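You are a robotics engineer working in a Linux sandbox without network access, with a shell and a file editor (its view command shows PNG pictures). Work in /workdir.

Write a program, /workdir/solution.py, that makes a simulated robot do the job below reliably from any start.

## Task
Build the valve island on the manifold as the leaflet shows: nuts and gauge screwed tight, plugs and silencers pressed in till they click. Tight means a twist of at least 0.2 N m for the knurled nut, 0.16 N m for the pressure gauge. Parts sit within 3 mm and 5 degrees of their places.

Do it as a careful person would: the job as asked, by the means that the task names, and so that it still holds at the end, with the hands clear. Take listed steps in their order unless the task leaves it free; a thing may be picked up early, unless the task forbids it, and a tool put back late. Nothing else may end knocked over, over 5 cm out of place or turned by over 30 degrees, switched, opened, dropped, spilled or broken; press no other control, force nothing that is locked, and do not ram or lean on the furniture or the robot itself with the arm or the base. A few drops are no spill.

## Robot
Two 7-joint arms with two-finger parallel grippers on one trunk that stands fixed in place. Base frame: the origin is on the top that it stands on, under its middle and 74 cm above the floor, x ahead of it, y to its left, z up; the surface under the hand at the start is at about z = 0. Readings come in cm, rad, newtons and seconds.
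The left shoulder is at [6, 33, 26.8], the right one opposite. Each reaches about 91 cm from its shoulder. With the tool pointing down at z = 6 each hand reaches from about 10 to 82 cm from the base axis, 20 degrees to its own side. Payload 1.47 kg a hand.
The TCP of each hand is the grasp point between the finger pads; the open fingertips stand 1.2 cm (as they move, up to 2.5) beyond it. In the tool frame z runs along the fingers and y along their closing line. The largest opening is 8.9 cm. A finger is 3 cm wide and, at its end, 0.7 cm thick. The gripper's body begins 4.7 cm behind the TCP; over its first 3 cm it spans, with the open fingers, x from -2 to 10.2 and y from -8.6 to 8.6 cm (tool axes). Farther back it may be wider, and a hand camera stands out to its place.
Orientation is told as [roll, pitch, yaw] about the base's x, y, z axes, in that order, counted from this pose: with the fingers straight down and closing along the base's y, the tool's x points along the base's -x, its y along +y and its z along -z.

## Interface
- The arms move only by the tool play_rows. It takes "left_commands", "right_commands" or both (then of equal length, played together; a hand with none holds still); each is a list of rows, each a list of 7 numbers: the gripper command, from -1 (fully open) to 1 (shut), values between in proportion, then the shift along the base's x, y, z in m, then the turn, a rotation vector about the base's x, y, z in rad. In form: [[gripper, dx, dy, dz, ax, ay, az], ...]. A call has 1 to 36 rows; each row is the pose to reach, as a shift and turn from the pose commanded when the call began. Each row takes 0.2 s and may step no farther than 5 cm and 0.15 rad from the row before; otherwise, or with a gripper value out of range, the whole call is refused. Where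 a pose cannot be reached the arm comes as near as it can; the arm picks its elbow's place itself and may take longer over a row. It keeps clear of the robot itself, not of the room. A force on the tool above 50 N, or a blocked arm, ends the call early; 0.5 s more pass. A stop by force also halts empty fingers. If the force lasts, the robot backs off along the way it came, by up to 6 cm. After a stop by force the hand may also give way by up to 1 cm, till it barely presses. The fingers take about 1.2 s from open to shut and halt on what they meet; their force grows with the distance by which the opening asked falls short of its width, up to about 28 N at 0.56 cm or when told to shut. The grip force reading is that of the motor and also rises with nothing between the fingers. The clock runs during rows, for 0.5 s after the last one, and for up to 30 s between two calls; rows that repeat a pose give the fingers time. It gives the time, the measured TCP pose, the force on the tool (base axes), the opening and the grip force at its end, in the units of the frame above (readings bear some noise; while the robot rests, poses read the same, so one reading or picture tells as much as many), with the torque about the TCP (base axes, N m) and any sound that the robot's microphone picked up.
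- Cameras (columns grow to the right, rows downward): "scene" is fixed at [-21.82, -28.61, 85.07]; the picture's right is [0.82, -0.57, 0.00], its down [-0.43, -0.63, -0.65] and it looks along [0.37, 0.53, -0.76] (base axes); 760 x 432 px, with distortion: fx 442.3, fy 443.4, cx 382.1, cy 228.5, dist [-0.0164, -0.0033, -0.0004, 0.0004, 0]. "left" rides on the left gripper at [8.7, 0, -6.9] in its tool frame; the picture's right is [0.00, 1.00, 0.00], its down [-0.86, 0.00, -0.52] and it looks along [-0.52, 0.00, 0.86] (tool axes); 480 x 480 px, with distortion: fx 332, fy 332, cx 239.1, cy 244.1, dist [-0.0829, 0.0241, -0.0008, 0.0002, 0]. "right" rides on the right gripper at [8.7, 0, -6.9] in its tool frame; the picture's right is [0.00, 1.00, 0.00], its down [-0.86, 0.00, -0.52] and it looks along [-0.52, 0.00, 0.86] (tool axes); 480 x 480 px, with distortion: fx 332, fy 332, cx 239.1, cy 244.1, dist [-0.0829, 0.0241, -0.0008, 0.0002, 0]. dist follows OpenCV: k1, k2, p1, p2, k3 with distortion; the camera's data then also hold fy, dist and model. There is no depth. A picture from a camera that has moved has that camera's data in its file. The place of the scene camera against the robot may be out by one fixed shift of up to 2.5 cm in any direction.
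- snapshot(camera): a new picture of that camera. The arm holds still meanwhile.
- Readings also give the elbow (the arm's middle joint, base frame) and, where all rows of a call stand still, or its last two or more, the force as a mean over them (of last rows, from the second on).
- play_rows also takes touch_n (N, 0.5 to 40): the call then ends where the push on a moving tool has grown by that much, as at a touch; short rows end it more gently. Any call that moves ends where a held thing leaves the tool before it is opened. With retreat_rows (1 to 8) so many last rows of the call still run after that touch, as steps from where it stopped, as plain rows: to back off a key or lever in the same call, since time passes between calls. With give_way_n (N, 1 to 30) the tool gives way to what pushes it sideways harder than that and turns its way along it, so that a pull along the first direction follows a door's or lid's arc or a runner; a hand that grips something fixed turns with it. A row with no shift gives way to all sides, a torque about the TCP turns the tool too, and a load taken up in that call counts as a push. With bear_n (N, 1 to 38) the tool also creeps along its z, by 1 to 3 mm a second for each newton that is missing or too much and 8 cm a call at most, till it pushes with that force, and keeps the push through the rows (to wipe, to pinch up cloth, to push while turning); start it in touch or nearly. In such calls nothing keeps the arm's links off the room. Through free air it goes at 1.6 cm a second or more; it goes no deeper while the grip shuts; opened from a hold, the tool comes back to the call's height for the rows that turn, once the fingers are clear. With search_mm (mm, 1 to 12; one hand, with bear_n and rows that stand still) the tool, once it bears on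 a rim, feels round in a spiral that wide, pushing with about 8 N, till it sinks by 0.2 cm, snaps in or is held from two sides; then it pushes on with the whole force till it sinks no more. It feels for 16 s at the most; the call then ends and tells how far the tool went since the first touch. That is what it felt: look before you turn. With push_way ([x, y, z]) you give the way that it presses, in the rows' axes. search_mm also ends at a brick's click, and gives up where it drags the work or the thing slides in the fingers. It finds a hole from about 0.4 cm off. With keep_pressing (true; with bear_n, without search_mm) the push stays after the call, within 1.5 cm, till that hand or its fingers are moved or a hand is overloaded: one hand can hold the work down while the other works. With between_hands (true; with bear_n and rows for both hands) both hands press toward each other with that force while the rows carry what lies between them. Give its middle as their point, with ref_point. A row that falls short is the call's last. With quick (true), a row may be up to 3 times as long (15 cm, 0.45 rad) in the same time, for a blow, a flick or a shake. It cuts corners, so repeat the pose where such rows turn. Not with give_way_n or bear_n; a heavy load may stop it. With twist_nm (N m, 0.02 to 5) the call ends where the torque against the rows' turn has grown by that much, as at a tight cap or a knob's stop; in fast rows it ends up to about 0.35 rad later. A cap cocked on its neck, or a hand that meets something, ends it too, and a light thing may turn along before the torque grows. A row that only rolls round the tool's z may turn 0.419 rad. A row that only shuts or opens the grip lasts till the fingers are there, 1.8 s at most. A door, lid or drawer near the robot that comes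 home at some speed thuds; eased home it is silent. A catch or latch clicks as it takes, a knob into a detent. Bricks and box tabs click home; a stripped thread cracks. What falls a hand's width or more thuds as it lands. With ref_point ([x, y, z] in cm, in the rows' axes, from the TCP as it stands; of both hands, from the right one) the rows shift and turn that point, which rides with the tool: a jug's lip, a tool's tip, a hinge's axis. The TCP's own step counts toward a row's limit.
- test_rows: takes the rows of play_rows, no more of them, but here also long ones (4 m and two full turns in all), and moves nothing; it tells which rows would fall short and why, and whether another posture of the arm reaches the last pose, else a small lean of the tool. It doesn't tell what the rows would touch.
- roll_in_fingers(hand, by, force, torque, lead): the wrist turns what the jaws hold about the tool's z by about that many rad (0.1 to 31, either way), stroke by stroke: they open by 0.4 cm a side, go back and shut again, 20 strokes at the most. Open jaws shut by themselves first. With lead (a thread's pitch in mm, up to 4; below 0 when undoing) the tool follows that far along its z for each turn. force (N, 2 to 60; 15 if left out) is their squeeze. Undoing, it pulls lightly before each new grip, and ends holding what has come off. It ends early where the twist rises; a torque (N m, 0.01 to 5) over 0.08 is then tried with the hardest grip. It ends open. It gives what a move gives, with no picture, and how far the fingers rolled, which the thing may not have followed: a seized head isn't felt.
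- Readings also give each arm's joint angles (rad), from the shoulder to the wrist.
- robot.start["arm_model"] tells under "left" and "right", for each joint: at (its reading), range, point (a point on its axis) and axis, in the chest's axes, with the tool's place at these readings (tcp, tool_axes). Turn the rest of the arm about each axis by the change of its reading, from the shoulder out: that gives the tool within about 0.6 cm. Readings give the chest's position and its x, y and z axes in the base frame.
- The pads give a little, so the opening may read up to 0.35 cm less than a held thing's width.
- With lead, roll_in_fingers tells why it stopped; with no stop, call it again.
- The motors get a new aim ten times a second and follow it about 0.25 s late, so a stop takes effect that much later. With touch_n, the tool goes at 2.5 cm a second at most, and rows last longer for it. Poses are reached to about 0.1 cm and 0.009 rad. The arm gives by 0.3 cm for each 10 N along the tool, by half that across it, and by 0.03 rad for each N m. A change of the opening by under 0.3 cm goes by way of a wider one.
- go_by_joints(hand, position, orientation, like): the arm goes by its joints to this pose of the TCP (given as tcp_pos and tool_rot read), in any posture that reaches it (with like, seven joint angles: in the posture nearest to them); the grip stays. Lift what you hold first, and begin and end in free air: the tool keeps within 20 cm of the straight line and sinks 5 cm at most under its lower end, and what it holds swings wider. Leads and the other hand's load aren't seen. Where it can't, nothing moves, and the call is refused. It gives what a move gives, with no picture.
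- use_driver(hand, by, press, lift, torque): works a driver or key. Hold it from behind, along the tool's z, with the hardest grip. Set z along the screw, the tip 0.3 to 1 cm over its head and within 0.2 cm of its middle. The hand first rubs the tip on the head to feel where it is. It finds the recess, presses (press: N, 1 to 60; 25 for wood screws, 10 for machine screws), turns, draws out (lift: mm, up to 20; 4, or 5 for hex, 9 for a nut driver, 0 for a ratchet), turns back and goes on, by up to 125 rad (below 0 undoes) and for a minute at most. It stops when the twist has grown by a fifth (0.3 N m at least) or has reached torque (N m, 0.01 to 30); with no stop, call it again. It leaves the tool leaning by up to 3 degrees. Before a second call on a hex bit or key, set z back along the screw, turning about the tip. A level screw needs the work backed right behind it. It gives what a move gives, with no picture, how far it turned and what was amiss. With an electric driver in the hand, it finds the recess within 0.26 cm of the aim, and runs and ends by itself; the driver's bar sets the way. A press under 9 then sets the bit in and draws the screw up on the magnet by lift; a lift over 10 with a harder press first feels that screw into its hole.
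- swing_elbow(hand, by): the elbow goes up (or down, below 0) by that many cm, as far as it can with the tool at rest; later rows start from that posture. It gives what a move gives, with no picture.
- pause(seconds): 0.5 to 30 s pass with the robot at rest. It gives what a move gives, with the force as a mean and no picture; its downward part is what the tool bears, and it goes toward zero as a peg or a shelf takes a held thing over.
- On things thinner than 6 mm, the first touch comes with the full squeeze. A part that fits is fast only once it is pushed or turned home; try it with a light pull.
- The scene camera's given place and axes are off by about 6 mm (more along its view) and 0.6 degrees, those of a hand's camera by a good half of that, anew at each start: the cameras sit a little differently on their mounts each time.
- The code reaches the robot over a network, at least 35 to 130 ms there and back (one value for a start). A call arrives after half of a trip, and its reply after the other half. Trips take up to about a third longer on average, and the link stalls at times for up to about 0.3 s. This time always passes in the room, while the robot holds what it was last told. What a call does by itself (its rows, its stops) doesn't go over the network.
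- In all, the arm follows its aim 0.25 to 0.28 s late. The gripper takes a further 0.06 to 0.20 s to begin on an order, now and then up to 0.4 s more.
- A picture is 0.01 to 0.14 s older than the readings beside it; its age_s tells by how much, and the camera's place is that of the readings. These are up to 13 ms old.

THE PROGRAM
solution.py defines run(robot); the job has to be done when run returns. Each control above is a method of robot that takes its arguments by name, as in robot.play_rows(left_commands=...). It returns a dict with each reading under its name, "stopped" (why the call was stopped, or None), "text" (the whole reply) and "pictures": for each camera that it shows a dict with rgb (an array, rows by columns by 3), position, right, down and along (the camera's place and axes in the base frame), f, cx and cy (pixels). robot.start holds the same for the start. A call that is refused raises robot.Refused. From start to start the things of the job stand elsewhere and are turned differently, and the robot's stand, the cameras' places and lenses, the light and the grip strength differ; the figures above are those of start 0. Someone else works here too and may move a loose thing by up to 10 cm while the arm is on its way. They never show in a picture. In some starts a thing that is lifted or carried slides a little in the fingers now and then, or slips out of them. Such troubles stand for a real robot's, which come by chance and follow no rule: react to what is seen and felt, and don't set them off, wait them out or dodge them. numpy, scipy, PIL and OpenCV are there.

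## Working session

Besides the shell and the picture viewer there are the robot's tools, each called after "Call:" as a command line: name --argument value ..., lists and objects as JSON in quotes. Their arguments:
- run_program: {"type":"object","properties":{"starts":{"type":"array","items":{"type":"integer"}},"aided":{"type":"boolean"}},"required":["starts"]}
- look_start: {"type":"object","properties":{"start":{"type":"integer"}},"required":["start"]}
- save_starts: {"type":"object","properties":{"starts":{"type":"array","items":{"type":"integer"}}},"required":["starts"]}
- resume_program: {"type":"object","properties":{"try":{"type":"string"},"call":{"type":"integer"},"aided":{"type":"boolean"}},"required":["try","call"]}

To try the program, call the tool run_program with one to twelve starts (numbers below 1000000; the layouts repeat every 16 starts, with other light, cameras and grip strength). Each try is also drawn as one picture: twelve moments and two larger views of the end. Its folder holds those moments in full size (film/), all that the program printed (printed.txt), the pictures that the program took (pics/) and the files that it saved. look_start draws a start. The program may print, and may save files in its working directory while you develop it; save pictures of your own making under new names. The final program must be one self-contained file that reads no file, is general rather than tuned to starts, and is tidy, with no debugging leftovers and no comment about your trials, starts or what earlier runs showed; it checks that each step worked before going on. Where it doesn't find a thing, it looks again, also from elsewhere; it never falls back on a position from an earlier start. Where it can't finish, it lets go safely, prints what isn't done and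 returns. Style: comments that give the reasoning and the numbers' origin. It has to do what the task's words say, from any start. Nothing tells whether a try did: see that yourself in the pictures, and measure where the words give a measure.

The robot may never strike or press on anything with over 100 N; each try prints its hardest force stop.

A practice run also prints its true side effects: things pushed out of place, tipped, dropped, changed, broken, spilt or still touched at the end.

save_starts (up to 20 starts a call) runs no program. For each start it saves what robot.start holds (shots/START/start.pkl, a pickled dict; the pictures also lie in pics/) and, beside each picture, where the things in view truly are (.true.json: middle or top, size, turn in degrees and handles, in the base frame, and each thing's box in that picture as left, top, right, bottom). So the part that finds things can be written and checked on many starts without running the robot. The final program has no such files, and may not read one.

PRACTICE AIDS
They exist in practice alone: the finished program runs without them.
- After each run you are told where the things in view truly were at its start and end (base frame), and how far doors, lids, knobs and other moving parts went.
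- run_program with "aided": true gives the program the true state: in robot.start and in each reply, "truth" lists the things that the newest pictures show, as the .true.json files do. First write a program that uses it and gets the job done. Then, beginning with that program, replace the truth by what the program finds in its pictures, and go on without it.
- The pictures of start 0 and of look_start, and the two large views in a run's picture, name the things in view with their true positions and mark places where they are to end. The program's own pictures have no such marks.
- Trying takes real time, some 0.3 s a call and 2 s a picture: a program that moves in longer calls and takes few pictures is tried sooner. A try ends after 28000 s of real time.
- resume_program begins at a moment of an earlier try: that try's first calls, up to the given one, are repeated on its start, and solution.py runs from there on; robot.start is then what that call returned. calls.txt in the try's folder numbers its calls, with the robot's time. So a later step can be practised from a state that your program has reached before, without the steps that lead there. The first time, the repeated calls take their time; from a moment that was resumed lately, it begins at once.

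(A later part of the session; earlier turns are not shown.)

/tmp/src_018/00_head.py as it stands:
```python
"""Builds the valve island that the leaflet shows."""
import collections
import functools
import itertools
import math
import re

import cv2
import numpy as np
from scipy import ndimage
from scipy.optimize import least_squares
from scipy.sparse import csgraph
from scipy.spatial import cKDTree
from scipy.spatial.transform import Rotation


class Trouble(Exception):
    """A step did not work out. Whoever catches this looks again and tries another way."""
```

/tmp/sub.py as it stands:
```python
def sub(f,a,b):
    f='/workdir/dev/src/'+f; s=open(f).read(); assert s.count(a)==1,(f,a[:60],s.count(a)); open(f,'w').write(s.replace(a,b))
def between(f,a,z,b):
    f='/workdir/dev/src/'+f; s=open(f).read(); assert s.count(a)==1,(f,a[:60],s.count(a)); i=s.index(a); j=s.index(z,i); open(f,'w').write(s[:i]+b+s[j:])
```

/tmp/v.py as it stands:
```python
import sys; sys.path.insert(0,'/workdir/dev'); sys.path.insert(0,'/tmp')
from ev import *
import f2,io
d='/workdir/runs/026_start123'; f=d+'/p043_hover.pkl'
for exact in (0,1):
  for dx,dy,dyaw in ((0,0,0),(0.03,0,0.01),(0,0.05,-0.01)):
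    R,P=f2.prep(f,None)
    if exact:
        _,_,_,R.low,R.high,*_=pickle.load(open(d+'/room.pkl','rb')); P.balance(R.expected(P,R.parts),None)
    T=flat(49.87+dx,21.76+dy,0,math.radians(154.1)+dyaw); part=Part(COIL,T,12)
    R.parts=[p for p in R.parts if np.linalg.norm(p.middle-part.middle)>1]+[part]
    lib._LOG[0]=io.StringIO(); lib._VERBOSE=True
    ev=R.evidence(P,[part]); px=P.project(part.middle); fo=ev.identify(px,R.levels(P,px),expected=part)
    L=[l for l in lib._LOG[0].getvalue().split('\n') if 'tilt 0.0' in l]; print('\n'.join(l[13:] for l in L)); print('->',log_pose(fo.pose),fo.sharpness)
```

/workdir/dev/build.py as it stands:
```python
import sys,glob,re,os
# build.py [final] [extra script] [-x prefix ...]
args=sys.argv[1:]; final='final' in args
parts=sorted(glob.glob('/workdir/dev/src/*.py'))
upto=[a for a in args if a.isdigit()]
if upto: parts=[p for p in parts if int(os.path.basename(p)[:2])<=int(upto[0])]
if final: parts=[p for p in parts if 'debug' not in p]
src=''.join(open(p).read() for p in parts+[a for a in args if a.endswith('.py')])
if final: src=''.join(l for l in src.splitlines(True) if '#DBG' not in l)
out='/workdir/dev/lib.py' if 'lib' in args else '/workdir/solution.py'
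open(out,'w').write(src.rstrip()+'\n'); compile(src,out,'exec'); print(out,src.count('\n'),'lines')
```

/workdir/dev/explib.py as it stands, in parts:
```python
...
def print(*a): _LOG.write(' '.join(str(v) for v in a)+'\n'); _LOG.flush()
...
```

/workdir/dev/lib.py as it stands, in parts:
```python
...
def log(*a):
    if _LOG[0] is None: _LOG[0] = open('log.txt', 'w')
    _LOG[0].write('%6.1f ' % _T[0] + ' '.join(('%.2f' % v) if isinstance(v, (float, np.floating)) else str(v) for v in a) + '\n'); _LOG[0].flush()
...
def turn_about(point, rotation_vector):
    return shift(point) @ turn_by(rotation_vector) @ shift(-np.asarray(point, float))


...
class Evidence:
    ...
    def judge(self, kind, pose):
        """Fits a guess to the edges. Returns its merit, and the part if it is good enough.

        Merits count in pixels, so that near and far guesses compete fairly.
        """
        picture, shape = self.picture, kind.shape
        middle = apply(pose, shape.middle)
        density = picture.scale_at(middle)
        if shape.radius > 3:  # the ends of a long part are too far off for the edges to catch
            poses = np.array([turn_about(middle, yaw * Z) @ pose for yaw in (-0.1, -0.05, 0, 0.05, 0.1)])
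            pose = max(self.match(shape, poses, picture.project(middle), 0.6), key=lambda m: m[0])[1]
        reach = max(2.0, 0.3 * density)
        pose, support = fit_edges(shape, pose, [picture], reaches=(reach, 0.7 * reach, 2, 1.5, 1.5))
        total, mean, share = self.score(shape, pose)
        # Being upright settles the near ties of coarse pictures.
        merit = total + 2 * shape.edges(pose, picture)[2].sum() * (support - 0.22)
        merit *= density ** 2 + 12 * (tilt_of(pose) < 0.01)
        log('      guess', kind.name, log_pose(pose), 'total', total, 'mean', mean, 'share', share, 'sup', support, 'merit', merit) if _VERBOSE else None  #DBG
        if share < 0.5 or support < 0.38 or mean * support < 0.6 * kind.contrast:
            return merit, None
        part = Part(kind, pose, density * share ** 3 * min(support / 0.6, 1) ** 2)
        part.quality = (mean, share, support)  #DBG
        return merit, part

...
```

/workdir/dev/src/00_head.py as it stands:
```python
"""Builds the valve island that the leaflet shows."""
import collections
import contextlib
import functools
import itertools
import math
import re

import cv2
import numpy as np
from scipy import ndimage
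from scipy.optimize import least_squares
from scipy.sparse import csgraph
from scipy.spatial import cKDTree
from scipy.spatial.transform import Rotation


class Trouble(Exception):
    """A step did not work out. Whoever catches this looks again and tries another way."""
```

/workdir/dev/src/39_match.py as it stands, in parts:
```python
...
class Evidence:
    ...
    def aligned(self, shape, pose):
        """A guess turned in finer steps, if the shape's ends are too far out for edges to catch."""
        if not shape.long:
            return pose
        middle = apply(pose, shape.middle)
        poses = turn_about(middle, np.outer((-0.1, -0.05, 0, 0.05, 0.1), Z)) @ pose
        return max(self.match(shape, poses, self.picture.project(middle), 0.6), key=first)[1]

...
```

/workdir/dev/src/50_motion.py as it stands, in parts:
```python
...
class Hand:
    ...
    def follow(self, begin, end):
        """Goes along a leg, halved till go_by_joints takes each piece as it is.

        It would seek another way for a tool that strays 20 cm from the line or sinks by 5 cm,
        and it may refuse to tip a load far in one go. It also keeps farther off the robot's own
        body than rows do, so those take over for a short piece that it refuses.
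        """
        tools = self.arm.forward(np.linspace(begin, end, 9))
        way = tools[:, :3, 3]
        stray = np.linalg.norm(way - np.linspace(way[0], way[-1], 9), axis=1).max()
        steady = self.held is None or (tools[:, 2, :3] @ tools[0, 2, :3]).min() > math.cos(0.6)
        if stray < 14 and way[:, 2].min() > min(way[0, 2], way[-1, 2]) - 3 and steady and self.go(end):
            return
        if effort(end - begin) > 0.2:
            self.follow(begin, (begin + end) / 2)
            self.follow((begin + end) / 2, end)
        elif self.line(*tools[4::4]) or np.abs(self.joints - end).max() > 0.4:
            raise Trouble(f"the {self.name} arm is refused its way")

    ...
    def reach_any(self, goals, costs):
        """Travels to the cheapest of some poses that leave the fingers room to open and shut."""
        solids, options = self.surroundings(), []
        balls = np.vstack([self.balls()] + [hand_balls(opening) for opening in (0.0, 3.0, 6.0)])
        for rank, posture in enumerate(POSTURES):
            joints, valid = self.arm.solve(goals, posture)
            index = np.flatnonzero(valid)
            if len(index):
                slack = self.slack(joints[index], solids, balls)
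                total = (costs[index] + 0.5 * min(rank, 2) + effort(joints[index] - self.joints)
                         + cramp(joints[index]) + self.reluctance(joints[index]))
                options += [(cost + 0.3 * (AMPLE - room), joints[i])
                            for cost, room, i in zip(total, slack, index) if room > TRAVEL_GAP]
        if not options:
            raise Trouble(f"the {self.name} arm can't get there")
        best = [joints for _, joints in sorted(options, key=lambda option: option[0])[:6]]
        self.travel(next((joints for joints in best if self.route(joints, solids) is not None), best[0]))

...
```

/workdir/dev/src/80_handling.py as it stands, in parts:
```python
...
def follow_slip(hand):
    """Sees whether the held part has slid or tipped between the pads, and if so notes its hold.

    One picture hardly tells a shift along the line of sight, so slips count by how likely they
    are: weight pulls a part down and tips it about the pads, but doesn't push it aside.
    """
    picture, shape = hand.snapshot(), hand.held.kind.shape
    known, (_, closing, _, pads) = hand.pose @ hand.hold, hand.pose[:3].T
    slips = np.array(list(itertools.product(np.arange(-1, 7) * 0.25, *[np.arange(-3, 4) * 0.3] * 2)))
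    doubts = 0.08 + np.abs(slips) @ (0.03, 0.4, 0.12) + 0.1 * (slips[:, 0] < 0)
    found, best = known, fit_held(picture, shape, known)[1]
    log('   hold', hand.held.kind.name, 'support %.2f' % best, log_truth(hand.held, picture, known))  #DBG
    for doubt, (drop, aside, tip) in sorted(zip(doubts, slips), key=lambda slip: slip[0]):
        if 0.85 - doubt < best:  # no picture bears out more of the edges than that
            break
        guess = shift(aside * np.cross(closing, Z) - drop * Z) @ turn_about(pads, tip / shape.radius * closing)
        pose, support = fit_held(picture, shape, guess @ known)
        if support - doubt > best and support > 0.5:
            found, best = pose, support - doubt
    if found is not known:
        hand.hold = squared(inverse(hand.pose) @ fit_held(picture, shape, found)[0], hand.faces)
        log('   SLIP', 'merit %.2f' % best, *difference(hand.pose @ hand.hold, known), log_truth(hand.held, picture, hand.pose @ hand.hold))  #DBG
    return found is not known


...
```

```bash
cd /workdir; cat > /tmp/e.py <<'E'
import sys; sys.path.insert(0,'/tmp')
from sub import *
sub('39_match.py','''        poses = turn_about(middle, np.outer((-0.1, -0.05, 0, 0.05, 0.1), Z)) @ pose
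''','''        poses = np.array([turn_about(middle, yaw * Z) @ pose for yaw in (-0.1, -0.05, 0, 0.05, 0.1)])
''')
sub('33_shapes.py','''axis=1).max()
''','''axis=1).max()
        self.long = self.radius > 3  # of the parts, the valves and the coils
''')
sub('00_head.py','import math\n','import math\nimport operator\n')
sub('00_head.py','import Rotation\n','import Rotation\n\nfirst = operator.itemgetter(0)\n')
sub('50_motion.py','key=lambda option: option[0])','key=first)')
sub('80_handling.py','key=lambda slip: slip[0])','key=first)')
E
python /tmp/e.py; grep -nw "first" dev/src/*.py | grep -v "#.*first\|key=first\|\"\"\"" | cut -c1-160
```

```text
dev/src/00_head.py:18:first = operator.itemgetter(0)
dev/src/33_shapes.py:64:        self.outlines, self.first = np.vstack(outlines), np.cumsum([0] + [len(o) for o in outlines])
dev/src/33_shapes.py:84:            own = slice(*self.first[i:i + 2])
dev/src/40_room.py:31:                first, last = lines.argmax(1), lines.shape[1] - 1 - lines[:, ::-1].argmax(1)
dev/src/40_room.py:32:                self.low[axis] = min(self.low[axis], MAP_LOW[axis] + np.percentile(first, 35))
dev/src/50_motion.py:109:        for first in range(0, len(steps), 36):
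dev/src/50_motion.py:110:            stopped = self.play(steps[first:first + 36], **options)
dev/src/80_handling.py:258:        A part that hangs lower than thought meets the rim early, so the first touch counts.
dev/src/85_job.py:128:        If not, it is first set down in the open: upright if it can be, or else on end or as it lies.
```

```bash
cd /workdir; grep -nw rating dev/src/*.py; sed -i 's/key=first\b/key=rating/g' dev/src/*.py; sed -i 's/^first = operator.itemgetter(0)$/rating = operator.itemgetter(0)  # of a tuple that begins with its score or cost/' dev/src/00_head.py; python dev/build.py lib; export OMP_NUM_THREADS=1 OPENBLAS_NUM_THREADS=1; python /tmp/v.py | grep -e '->'; time python /tmp/u2.py
```

```text
/workdir/dev/lib.py 2838 lines
-> [49.86 21.77  0.  ] yaw 154.0 tilt 0.0 18.292355142301528
-> [49.86 21.77  0.  ] yaw 154.0 tilt 0.0 18.30649472240281
-> [49.86 21.77  0.  ] yaw 154.1 tilt 0.0 18.28099008425037
-> [49.86 21.77  0.  ] yaw 154.0 tilt 0.0 18.292355142301528
-> [49.86 21.77  0.  ] yaw 154.0 tilt 0.0 18.30649472240281
-> [49.86 21.77  0.  ] yaw 154.1 tilt 0.0 18.28099008425037
32:23_other2 NONE white silencer 0
34:24_coil NONE black coil 0
38:16_plug2 NONE grey plug 90
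39:29_valve NONE gold stroke valve 0
plug 70 mean [1.53 2.51 3.06] share 0.72 sup [0.46 0.56 0.7 ]
nut 60 mean [0.38 1.57 2.47] share 1.0 sup [0.59 0.71 0.84]
silencer 41 mean [1.42 2.24 3.19] share 0.52 sup [0.4  0.56 0.68]
gauge 26 mean [1.56 2.31 2.89] share 0.64 sup [0.44 0.61 0.78]
blue valve 39 mean [2.8  3.   3.38] share 0.69 sup [0.56 0.71 0.9 ]
gold valve 40 mean [1.64 3.13 3.61] share 0.51 sup [0.41 0.55 0.84]
coil 63 mean [2.6  2.97 3.56] share 1.0 sup [0.71 0.82 0.92]
time 0.5077714641888936
real	2m12.543s
user	4m13.935s
sys	0m1.767s
```

```bash
cd /workdir; python - <<'E'
import glob,re,collections,numpy as np
np.set_printoptions(precision=2,suppress=True,linewidth=180)
H=collections.defaultdict(list); tw=collections.defaultdict(list); pressed=[]; seated=collections.defaultdict(list)
for f in glob.glob('runs/02[46]_*/log.txt'):
    seat=None
    for l in open(f):
        w=l.split()
        if len(w)<2: continue
        if w[1]=='SEAT': seat=next(k for k in ('valve','coil','nut','plug','silencer','gauge') if k in l)
        elif w[1]=='height' and seat in('plug','silencer'): H[seat,'clicked' in l].append(float(w[2]))
        elif w[1]=='twists': tw[seat].append(float(l.split('most')[1].split()[0]))
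        elif w[1]=='pressed': pressed.append((seat,w[-1]))
        elif w[1]=='SEATED': seated[seat].append(float(l.split('support')[1].split()[0]))
for k,v in sorted(H.items()): print(k,len(v),np.percentile(v,[0,2,10,25,50,75,90,98,100]))
for k,v in tw.items(): print('twist',k,len(v),np.percentile(v,[0,5,50,95,100]))
for k,v in seated.items(): print('seated',k,len(v),np.percentile(v,[0,5,50]))
print(pressed)
print(sorted(H['plug',False])[:14],sorted(H['silencer',False])[:14])
E
```

```text
('plug', False) 75 [0.26 0.4  0.57 0.59 0.63 0.7  0.79 0.82 0.84]
('plug', True) 73 [-0.32 -0.13 -0.04 -0.03 -0.01  0.    0.03  0.14  0.15]
('silencer', False) 36 [0.34 0.35 0.39 0.4  0.45 0.55 1.15 1.24 1.31]
('silencer', True) 36 [-0.12 -0.07 -0.04 -0.02 -0.01  0.    0.01  0.01  0.02]
twist nut 75 [0.29 0.3  0.33 0.38 0.41]
twist gauge 18 [0.24 0.24 0.26 0.28 0.29]
seated valve 66 [0.15 0.8  0.87]
seated coil 68 [0.8  0.85 0.92]
seated nut 75 [0.74 0.78 0.89]
seated plug 70 [0.52 0.6  0.8 ]
seated silencer 36 [0.45 0.5  0.61]
seated gauge 18 [0.61 0.68 0.76]
[('valve', '-0.04'), ('valve', '0.00'), ('valve', '-0.02'), ('coil', '0.03'), ('valve', '-0.01'), ('valve', '-0.02'), ('coil', '0.02'), ('plug', '-0.02'), ('valve', '-0.02'), ('coil', '0.03'), ('valve', '-0.01'), ('valve', '-0.01'), ('valve', '0.00'), ('coil', '0.02'), ('plug', '0.00'), ('plug', '-0.03'), ('coil', '0.02'), ('nut', '-0.04'), ('valve', '-0.01'), ('valve', '0.00'), ('coil', '0.02'), ('valve', '-0.01'), ('coil', '0.02'), ('valve', '-0.01'), ('valve', '-0.02'), ('coil', '0.02'), ('plug', '0.15'), ('plug', '-0.02'), ('coil', '0.03')]
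[0.26, 0.34, 0.46, 0.55, 0.56, 0.56, 0.56, 0.57, 0.57, 0.57, 0.58, 0.58, 0.58, 0.58] [0.34, 0.36, 0.36, 0.38, 0.39, 0.39, 0.4, 0.4, 0.4, 0.4, 0.41, 0.41, 0.42, 0.43]
```

```bash
cd /workdir/dev/src; cat 10_geometry.py 20_arm.py 30_picture.py
```

```text
# --------------------------------------------------------------------------------------
# Poses are 4 x 4 matrices, lengths are in cm and angles in rad.
# --------------------------------------------------------------------------------------
X, Y, Z = np.eye(3)
FINGERS_DOWN = np.diag([-1.0, 1.0, -1.0, 1.0])  # the tool at roll = pitch = yaw = 0


def turn(axis, angle):
    """Pose (or a stack of them) that turns about a unit axis through the origin."""
    angle = np.asarray(angle, float)[..., None, None]
    x, y, z = axis
    k = np.array([[0, -z, y, 0], [z, 0, -x, 0], [-y, x, 0, 0], [0, 0, 0, 0]], float)
    return np.eye(4) + np.sin(angle) * k + (1 - np.cos(angle)) * (k @ k)


def shift(vector):
    """Pose (or a stack of them) that shifts by a vector."""
    vector = np.asarray(vector, float)
    pose = np.tile(np.eye(4), vector.shape[:-1] + (1, 1))
    pose[..., :3, 3] = vector
    return pose


def turn_by(rotation_vector):
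    angle = np.linalg.norm(rotation_vector)
    return turn(np.asarray(rotation_vector) / angle, angle) if angle > 1e-12 else np.eye(4)


def turn_about(point, rotation_vector):
    return shift(point) @ turn_by(rotation_vector) @ shift(-np.asarray(point, float))


def flat(x, y, z=0.0, yaw=0.0):
    """Pose of something that stands upright."""
    return shift((x, y, z)) @ turn(Z, yaw)


def frame(x_axis, y_axis, z_axis, origin=(0, 0, 0)):
    pose = shift(origin)
    pose[:3, :3] = np.column_stack([x_axis, y_axis, z_axis])
    return pose


def pointing(z_axis, origin=(0, 0, 0)):
    """Some pose whose z axis lies along the given direction."""
    z_axis = unit(z_axis)
    x_axis = unit(np.cross(Y if abs(z_axis[1]) < 0.9 else X, z_axis))
    return frame(x_axis, np.cross(z_axis, x_axis), z_axis, origin)


def inverse(pose):
    return np.linalg.inv(pose)


def apply(pose, points):
    """Points (n x 3, or one) taken through a pose or through each of a stack of poses."""
    points = np.asarray(points, float)
    if points.ndim == 1:
        return pose[..., :3, :3] @ points + pose[..., :3, 3]
    return points @ np.swapaxes(pose[..., :3, :3], -1, -2) + pose[..., None, :3, 3]


def unit(vector):
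    vector = np.asarray(vector, float)
    return vector / np.maximum(np.linalg.norm(vector, axis=-1, keepdims=True), 1e-12)


def wrap(angle):
    return (angle + math.pi) % (2 * math.pi) - math.pi


def yaw_of(pose):
    return math.atan2(pose[1, 0], pose[0, 0])


def tilt_of(pose):
    """Angle between a pose's z axis and the vertical."""
    return np.arccos(np.clip(pose[..., 2, 2], -1, 1))


def lean_of(tool):
    """Angle between the fingers and straight down."""
    return math.pi - tilt_of(tool)


def difference(goal, pose):
    """Shift and rotation vector (base axes) that take a pose to the goal."""
    spin = Rotation.from_matrix(goal[..., :3, :3] @ np.swapaxes(pose[..., :3, :3], -1, -2))
    return goal[..., :3, 3] - pose[..., :3, 3], spin.as_rotvec()


def moved(pose, by=(0, 0, 0), spin=(0, 0, 0)):
    """The pose shifted, and turned about its own origin, both in base axes."""
    return shift(by) @ turn_about(pose[:3, 3], spin) @ pose


def tool_pose(position, roll=0.0, pitch=0.0, yaw=0.0):
    """Pose of the tool from its position and orientation as the robot tells them."""
    return shift(position) @ turn(Z, yaw) @ turn(Y, pitch) @ turn(X, roll) @ FINGERS_DOWN


def angles_of(tool):
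    """The tool's roll, pitch and yaw, as the robot takes them."""
    yaw = yaw_of(tool @ FINGERS_DOWN)
    rest = turn(Z, -yaw) @ tool @ FINGERS_DOWN
    return [math.atan2(-rest[1, 2], rest[1, 1]), math.atan2(-rest[2, 0], rest[0, 0]), yaw]


class Solid:
    """Something to keep clear of: a box or an upright cylinder, and the gap that it is owed."""

    def __init__(self, pose, half, gap, cylinder=False):
        self.pose, self.half, self.gap, self.cylinder = pose, np.array(half, float), gap, cylinder
        self.to_own = inverse(pose)
        extent = np.abs(pose[:3, :3]) @ self.half + gap
        self.low, self.high = pose[:3, 3] - extent, pose[:3, 3] + extent

    @classmethod
    def between(cls, low, high, gap, pose=np.eye(4), cylinder=False):
        low, high = np.array(low, float), np.array(high, float)
        return cls(pose @ shift((low + high) / 2), (high - low) / 2, gap, cylinder)

    @classmethod
    def capsule(cls, a, b, radius):
        a, b = np.array(a, float), np.array(b, float)
        return cls(pointing(b - a, (a + b) / 2), (0, 0, np.linalg.norm(b - a) / 2), radius)

    def distance(self, points):
        """How far the points are outside the solid and its gap; below 0 within."""
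        own = np.abs(self.to_own[:3, :3] @ points.reshape(-1, 3).T + self.to_own[:3, 3:])
        beyond = own - self.half[:, None]
        if self.cylinder:
            beyond = np.array([np.sqrt(own[0] ** 2 + own[1] ** 2) - self.half[0], beyond[2]])
        outside = np.sqrt((np.maximum(beyond, 0) ** 2).sum(0))
        return (outside + np.minimum(beyond.max(0), 0) - self.gap).reshape(points.shape[:-1])


AMPLE = 3.0  # more clearance than this makes no difference to a choice


def clearance(centres, radii, solids):
    """Least distance from each of n sets of balls (n x m x 3) to the solids, AMPLE at most."""
    least = np.full(len(centres), AMPLE)
    if not len(centres):
        return least
    # Only those sets, and those of their balls, whose bounding boxes come near a solid count.
    lows, highs = np.array([(solid.low, solid.high) for solid in solids]).transpose(1, 0, 2)[..., None]
    by_axis = np.ascontiguousarray(centres.transpose(2, 0, 1))
    near_balls, near_sets = (
        ((by_axis.max(axis) + reach > lows) & (by_axis.min(axis) - reach < highs)).all(1)
        for axis, reach in ((1, radii + AMPLE), (2, radii.max() + AMPLE)))
    for i in np.flatnonzero(near_balls.any(1) & near_sets.any(1)):
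        sets, balls = near_sets[i], near_balls[i]
        distances = solids[i].distance(centres[sets][:, balls]) - radii[balls]
        least[sets] = np.minimum(least[sets], distances.min(1))
    return least


def balls_along(a, b, radius):
    """Rows [x, y, z, radius] of balls that fill a capsule to within a seventh of its radius."""
    count = math.ceil(np.linalg.norm(np.subtract(b, a)) / radius) + 1
    return np.column_stack([np.linspace(a, b, count), np.full(count, radius)])


def moved_balls(pose, balls):
    return np.column_stack([apply(pose, balls[:, :3]), balls[:, 3]])


# --------------------------------------------------------------------------------------
# The robot's shape and kinematics. Sizes not given with the task are measured off pictures.
# --------------------------------------------------------------------------------------
FULL_OPENING = 8.9

# Capsules round the right arm's links with all joints at 0, from the arm's foot:
# (joints before the link, one end, other end, radius). The left arm is its mirror image.
LINKS = (
    (0, (0, 0, 0), (0, 0, 15), 5.2), (1, (0, 0, 15), (0, 0, 26.7), 5.0),
    (2, (0, 0, 26.7), (0, 7.5, 26.7), 5.0), (2, (0, 7.5, 26.7), (0, 7.5, 38), 5.0),
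    (2, (0, 7.5, 38), (0, 0, 38), 5.0), (2, (0, 0, 38), (0, 0, 45), 4.8),
    (3, (0, 0, 45), (0, 0, 50), 4.6), (3, (0, 0, 50), (5.25, 0, 56), 4.6),
    (4, (5.25, 0, 56), (5.25, -7.5, 56), 4.6), (4, (5.25, -7.5, 56), (-2.5, -7.5, 63), 4.6),
    (4, (-2.5, -7.5, 63), (-2.5, 0, 63), 4.6), (4, (-2.5, 0, 63), (-2.5, 0, 74), 4.6),
    (5, (-2.5, 0, 74), (-2.5, -6, 82), 3.8), (5, (-2.5, -6, 82), (-2.5, -6, 90.3), 3.8),
    (6, (-2.5, -6, 90.3), (-2.5, 2, 90.3), 4.5), (6, (-2.5, 1, 90.3), (-10.1, 0, 90), 4.5),
    (6, (-10.1, 0, 88.5), (-10.1, 0, 97), 4.5), (7, (-10.1, 0, 97), (-10.1, 0, 102), 4.2),
)
ROBOT_GAP = 1.2  # the robot itself stops about 1 cm short of its own body

# Foot, neck, bracket and pole of the mast between the arms, and the arms' foot plates and cables.
FIXED_BODY = [
    Solid.between((-5, -5, 0), (5, 5, 4), 0.9, cylinder=True),
    Solid.between((-3.6, -3.6, 4), (3.6, 3.6, 8.5), 0.9, cylinder=True),
    Solid.between((-11, -2.8, 8.4), (7.4, 2.8, 10.7), 0.5),
    Solid.capsule((-0.3, 0, 10.6), (-21, 0, 80), 1.7 + ROBOT_GAP),
] + [solid for y in (-33, 33) for solid in (
    Solid.between((-0.4, y - 6.4, 0), (12.4, y + 6.4, 1.0), 0.6, cylinder=True),
    Solid.between((-5, y - 3, 0), (2, y + 3, 5), ROBOT_GAP))]
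# The arms' columns stay where they are, whatever the joints do.
COLUMNS = [Solid.between((x - radius, y - radius, 0), (x + radius, y + radius, top), 1.05, cylinder=True)
           for x, radius, top in ((7.7, 5.9, 8.1), (7.1, 4.8, 26.7)) for y in (-33, 33)]
# What the robot itself keeps a hand away from, as though its fingers stood wide open.
GUARDED = COLUMNS + FIXED_BODY[:2]

MAST_BALLS = np.vstack([
    balls_along((0, 0, 1), (0, 0, 3), 5.0), balls_along((0, 0, 4), (0, 0, 8), 3.8),
    balls_along((-10, 0, 9.5), (5, 0, 9.5), 3.3), balls_along((-0.3, 0, 10.6), (-21, 0, 80), 2.4)])
FOOT_BALLS = np.array([(6 + 4.6 * math.cos(a), y + 4.6 * math.sin(a), 0.5, 2.0)
                       for a in np.arange(16) * math.pi / 8 for y in (-33, 33)]
                      + [(x, y, 3, 3.0) for x in (-3, 0) for y in (-33, 33)])


def fingertip(opening):
    """How far the fingertips stand beyond the TCP: they swing on 5.5 cm links."""
    return math.sqrt(5.5 ** 2 - (opening / 2 - 0.82) ** 2) - 2.98


@functools.lru_cache(maxsize=None)
def hand_balls(opening):
    """Balls that fill the gripper and its camera, in the tool's frame."""
    tip, pad = fingertip(opening), opening / 2
    hinge = (0, min(pad + 4.4, 7.9), tip - 7.1)
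    finger = np.vstack([
        balls_along((-1.15, pad + 0.35, tip - 0.35), (1.15, pad + 0.35, tip - 0.35), 0.38),
        *(balls_along((x, pad + 0.35, tip - 0.8), (x, pad + 0.35, tip - 3.6), 0.42)
          for x in (-1.15, 1.15)),
        balls_along((0, pad + 0.7, tip - 1.5), (0, pad + 0.9, tip - 4.2), 0.85),
        balls_along((0, pad + 1.6, tip - 4.9), hinge, 0.85),
        balls_along(hinge, (0, 4, -8.5), 1.0),
        [(0, 2.6, -7.4, 2.7), (0, 1.5, -10.5, 3.8), (0, 1.5, -14, 3.8), (-4, 1, -9.9, 2.0)]])
    middle = [(0, 0, -7.4, 2.7), (8.9, 0, -8.2, 2.2), (6, 0, -10.3, 1.5), (0, 5, -16.5, 1.6)]
    return np.vstack([finger, finger * (1, -1, 1, 1), middle])


# A few large balls round the same gripper do for keeping it off the robot's own arms.
HAND_HULL = np.array([(0, 0, -1, 3.5), (0, 4.5, -5.5, 3.2), (0, -4.5, -5.5, 3.2), (0, 0, -10, 5.4),
                      (8.9, 0, -8.2, 3.2)])

# Ways of holding the arm, in order of preference: (third joint, wrist turned over). With the
# third joint at 0 the arm lies in one upright plane, which takes the least room.
POSTURES = ((0.0, False), (0.6, False), (-0.6, False), (0.5, True), (-0.5, True),
            (1.0, False), (-1.0, False), (1.0, True), (-1.0, True))


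def cramp(joints):
    """Cost of an arm folded so tightly, or leaning so far back, that the robot may refuse it."""
    return 12 * np.maximum(joints[..., 3] - 2.97, 0) + 8 * np.maximum(-1.0 - joints[..., 1], 0)


class Kinematics:
    """One arm's joints and links, for whole stacks of poses at a time."""

    def __init__(self, start, name):
        model = start["arm_model"][name]
        chest = frame(*start["chest axes"], start["chest position"])
        self.limits = np.array(model["range"]) + (0.06, -0.06)
        self.points = apply(chest, model["point"])
        self.axes = unit(np.array(model["axis"]) @ chest[:3, :3].T)
        tool = chest @ frame(*model["tool_axes"], model["tcp"])
        tool[:3, :3] = Rotation.from_matrix(tool[:3, :3]).as_matrix()

        # The model is given at the present readings: turn it back to all joints at 0.
        back = self.links(-np.array([model["at"]]))[:, 0]
        self.axes = np.array([pose[:3, :3] @ axis for pose, axis in zip(back, self.axes)])
        self.points = np.array([apply(pose, point) for pose, point in zip(back, self.points)])
        self.tool = back[7] @ tool
        self.foot = self.points[0] * (1, 1, 0)
        self.side = np.sign(self.foot[1])
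        mirror = (1, -self.side, 1)
        self.capsules = [(link, self.foot + np.multiply(a, mirror),
                          self.foot + np.multiply(b, mirror), radius)
                         for link, a, b, radius in LINKS]
        balls = [(link, ball) for link, a, b, radius in self.capsules
                 for ball in balls_along(a, b, radius)]
        balls += [(8, (*apply(self.tool, ball[:3]), ball[3])) for ball in HAND_HULL]
        self.ball_link = np.array([link for link, _ in balls])
        self.ball = np.array([ball for _, ball in balls])

    def links(self, joints):
        """For n sets of joint angles, how each of the 8 links has moved (8 x n x 4 x 4)."""
        poses = [np.tile(np.eye(4), (len(joints), 1, 1))]
        for point, axis, angle in zip(self.points, self.axes, joints.T):
            own = turn(axis, angle)
            own[:, :3, 3] = point - own[:, :3, :3] @ point
            poses.append(poses[-1] @ own)
        return np.array(poses)

    def forward(self, joints):
        return self.links(np.atleast_2d(joints))[7] @ self.tool

    def solve(self, goals, posture=POSTURES[0], seed=None):
        """Joint angles for a stack of tool poses, by damped Newton steps; and which are valid."""
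        third, turned_over = posture
        if seed is None:
            wrist = apply(goals, (0, 0, -24)) - self.foot
            joints = np.tile([0, -0.2, third, 2.2, 0, 1.1, 0], (len(goals), 1))
            joints[:, 0] = np.arctan2(wrist[:, 1], wrist[:, 0]) * self.axes[0, 2] - third
            if turned_over:
                joints[:, 4:6] = (math.copysign(2.7, -third), -1.0)
            own = inverse(self.forward(joints)) @ goals
            joints[:, 6] = np.arctan2(own[:, 1, 0] - own[:, 0, 1], own[:, 0, 0] + own[:, 1, 1])
            joints[:, 6] *= np.sign(self.axes[6] @ self.tool[:3, 2])
        else:
            joints = np.array(np.broadcast_to(seed, (len(goals), 7)))
        free = [0, 1, 3, 4, 5, 6]
        lever = 20.0  # cm per rad, to weigh turns against shifts
        open_ = np.arange(len(goals))
        for _ in range(25):
            links = self.links(joints[open_])
            tools = links[7] @ self.tool
            by, spin = difference(goals[open_], tools)
            error = np.hstack([by, lever * spin])
            axes = np.stack([links[i][:, :3, :3] @ self.axes[i] for i in free], 1)
            points = np.stack([apply(links[i], self.points[i]) for i in free], 1)
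            rates = np.concatenate([np.cross(axes, tools[:, None, :3, 3] - points), lever * axes], 2)
            step = np.linalg.solve(rates @ rates.transpose(0, 2, 1) + 0.3 * np.eye(6),
                                   rates @ error[..., None])[..., 0]
            step *= np.minimum(1, 0.5 / np.maximum(np.abs(step).max(1, keepdims=True), 1e-9))
            joints[np.ix_(open_, free)] += step
            open_ = open_[np.abs(error).max(1) > 0.005]
            if not len(open_):
                break
        middle = self.limits.mean(1)
        joints = middle + wrap(joints - middle)
        valid = ((joints > self.limits[:, 0]) & (joints < self.limits[:, 1])).all(1)
        valid &= joints[:, 3] > 0.75  # the elbow is straight at 0.4 and goes soft and slow near it
        valid &= joints[:, 1] > -1.45  # go_by_joints won't lay the upper arm flat on its back
        valid[open_] = False
        return joints, valid

    def centres(self, joints):
        """Where the balls that fill the links are, for n sets of joint angles (n x m x 3)."""
        links = self.links(joints)
        return np.concatenate([apply(links[min(link, 7)], self.ball[self.ball_link == link, :3])
                               for link in range(9)], 1)

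    def clearance(self, joints, solids):
        """Least distance of the links from the solids, and of the wrist and hand from the arm."""
        centres = self.centres(joints)
        radii, link = self.ball[:, 3], self.ball_link
        moving = (link >= 2) & (link <= 7)
        least = clearance(centres[:, moving], radii[moving], solids)
        for inner, outer in ((link <= 2, link >= 6), ((link == 3) | (link == 4), link == 8)):
            apart = np.linalg.norm(centres[:, inner, None] - centres[:, None, outer], axis=-1)
            apart -= radii[inner, None] + radii[outer] + 0.3
            least = np.minimum(least, apart.min((1, 2)))
        return least

    def solids(self, joints):
        """The arm at these joint angles, as the other arm has to see it."""
        links = self.links(np.array([joints]))[:, 0]
        solids = [Solid.capsule(apply(links[link], a), apply(links[link], b), radius + ROBOT_GAP)
                  for link, a, b, radius in self.capsules]
        return solids + [Solid(links[7] @ self.tool @ shift(ball[:3]), (0, 0, 0), ball[3] + 2.5)
                         for ball in HAND_HULL]


# --------------------------------------------------------------------------------------
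# Pictures
# --------------------------------------------------------------------------------------
# Logarithms of red, green and blue to lightness, yellowness and greenness.
OPPONENTS = np.array([[1 / 3, 1, -0.5], [1 / 3, 0, 1], [1 / 3, -1, -0.5]], np.float32)

# The corners of a solid that just encloses the ball of radius 1.
BALL = 1.13 * unit([corner for corner in itertools.product((-1, 0, 1), repeat=3) if any(corner)])


def camera_pose(data):
    pose = frame(data["right"], data["down"], data["along"], data["position"])
    pose[:3, :3] = Rotation.from_matrix(pose[:3, :3]).as_matrix()
    return pose


def sample(image, pixels):
    """An image's values between its pixels."""
    pixels = np.asarray(pixels, np.float32)
    rows = pixels if pixels.ndim == 3 else pixels.reshape(1, -1, 2)
    values = cv2.remap(image, rows, None, cv2.INTER_LINEAR, borderMode=cv2.BORDER_REPLICATE)
    return values.reshape(pixels.shape[:-1] + image.shape[2:])


class Picture:
    """A hand camera's picture with its pose and lens, and the pixels that the robot leaves clear."""

    def __init__(self, data, tool, mount):
        self.rgb, self.tool, self.pose = data["rgb"], tool, tool @ mount
        self.focal = np.array([data["f"], data.get("fy", data["f"])])
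        self.centre = np.array([data["cx"], data["cy"]])
        self.distortion = np.array(data.get("dist", np.zeros(5)), float)
        self.clear = np.zeros(self.rgb.shape[:2], np.uint8)
        self.clear[2:-30, 2:-2] = 1  # the gripper's body shows in the last rows
        self.hidden = None
        # In logarithms a contrast is the same in light and in shade; the 20 keeps grain down.
        self.tones = np.log(self.rgb.astype(np.float32) + 20)

    @property
    def eye(self):
        return self.pose[:3, 3]

    def project(self, points):
        """Pixels of points in the base frame; far outside the picture for those behind it."""
        own = (np.asarray(points) - self.eye) @ self.pose[:3, :3]
        depth = np.maximum(own[..., 2], 1e-3)
        x, y = own[..., 0] / depth, own[..., 1] / depth
        r2 = np.minimum(x * x + y * y, 2.0)  # the lens formula folds back beyond the picture
        k1, k2, p1, p2, k3 = self.distortion
        radial = 1 + r2 * (k1 + r2 * (k2 + r2 * k3))
        bent = np.stack([x * radial + 2 * p1 * x * y + p2 * (r2 + 2 * x * x),
                         y * radial + 2 * p2 * x * y + p1 * (r2 + 2 * y * y)], -1)
        return np.clip(self.centre + self.focal * bent, -2e4, 2e4)

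    def on_level(self, pixels, height):
        """Where the rays through these pixels meet a level plane."""
        pixels = np.asarray(pixels, float)
        lens = np.array([[self.focal[0], 0, self.centre[0]], [0, self.focal[1], self.centre[1]],
                         [0, 0, 1]])
        straight = cv2.undistortPoints(pixels.reshape(-1, 1, 2), lens, self.distortion)[:, 0]
        rays = np.column_stack([straight, np.ones(len(straight))]) @ self.pose[:3, :3].T
        points = self.eye + rays * ((height - self.eye[2]) / np.minimum(rays[:, 2:], -1e-3))
        return points.reshape(pixels.shape[:-1] + (3,))

    def ground(self):
        """For each fourth pixel, the point of the table's plane that it looks at."""
        height, width = self.clear.shape
        return self.on_level(np.dstack(np.meshgrid(np.arange(2, width, 4), np.arange(2, height, 4))), 0)

    def level_view(self, low, high, height, step):
        """Pixels that show a grid (x down, y across) on a level plane, and the grid's points."""
        x, y = np.meshgrid(*(np.arange(a, b, step) for a, b in zip(low, high)), indexing="ij")
        points = np.stack([x, y, np.full_like(x, height)], -1).astype(np.float32)
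        return self.project(points), points

    def shows(self, pixels):
        return sample(self.clear, pixels) > 0

    def scale_at(self, point):
        """Pixels to the cm at a point."""
        return self.focal[0] / max((point - self.eye) @ self.pose[:3, 2], 1.0)

    @property
    def pixel_size(self):
        """Cm to the pixel at the picture's middle, at the height of the parts."""
        return 1 / self.scale_at(self.on_level(self.centre, 2.0))

    def hide(self, balls):
        """Marks the pixels behind some balls (rows of x, y, z and radius) as not clear."""
        self.hidden = balls
        corners = balls[:, None, :3] + balls[:, None, 3:] * BALL
        depths = (corners - self.eye) @ self.pose[:3, 2]
        for outline, depth in zip(self.project(corners), depths):
            if (depth > 1.0).sum() > 13:
                hull = cv2.convexHull(np.round(outline[depth > 1.0]).astype(np.int32))
                cv2.fillConvexPoly(self.clear, hull, 0)

    def balance(self, expected, last):
        """Takes all colours relative to the table's nearby, which rids them of the camera's
        cast and exposure and of broad shadows, and rates them as each material.

        `expected` tells what each pixel should show. Returns the table's colour; where too
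        little of it shows, that is the `last` one of this camera.
        """
        colours = cv2.GaussianBlur(self.tones, (0, 0), 0.7) @ OPPONENTS
        on_table, on_plate = ((expected == MATERIAL[name]) & (self.clear > 0) for name in ("table", "plate"))
        table = last
        if on_table.mean() > 0.04 or last is None:
            # The table is the yellowest of the broad surfaces: close in on it from that side.
            chosen = colours[on_table if on_table.any() else ~on_table][::16]
            table = chosen[np.argsort(chosen[:, 1])[int(0.7 * len(chosen))]]
            for _ in range(4):
                table = np.median(chosen[np.abs(chosen - table)[:, 1] < 0.07], 0)
        self.colours = colours - local_colour(colours, on_table, table)
        self.costs = np.dstack([material_cost(self.colours, name).astype(np.float16) for name in MATERIALS])
        self.costs[..., MATERIAL["table"]] = ground_cost(self.colours)
        if on_plate.sum() > 400:  # a nut is often only a little lighter than the plate next to it
            plate = local_colour(colours, on_plate, np.median(colours[on_plate], 0))
            self.costs[..., MATERIAL["plate"]] = ground_cost(colours - plate)
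        return table
```

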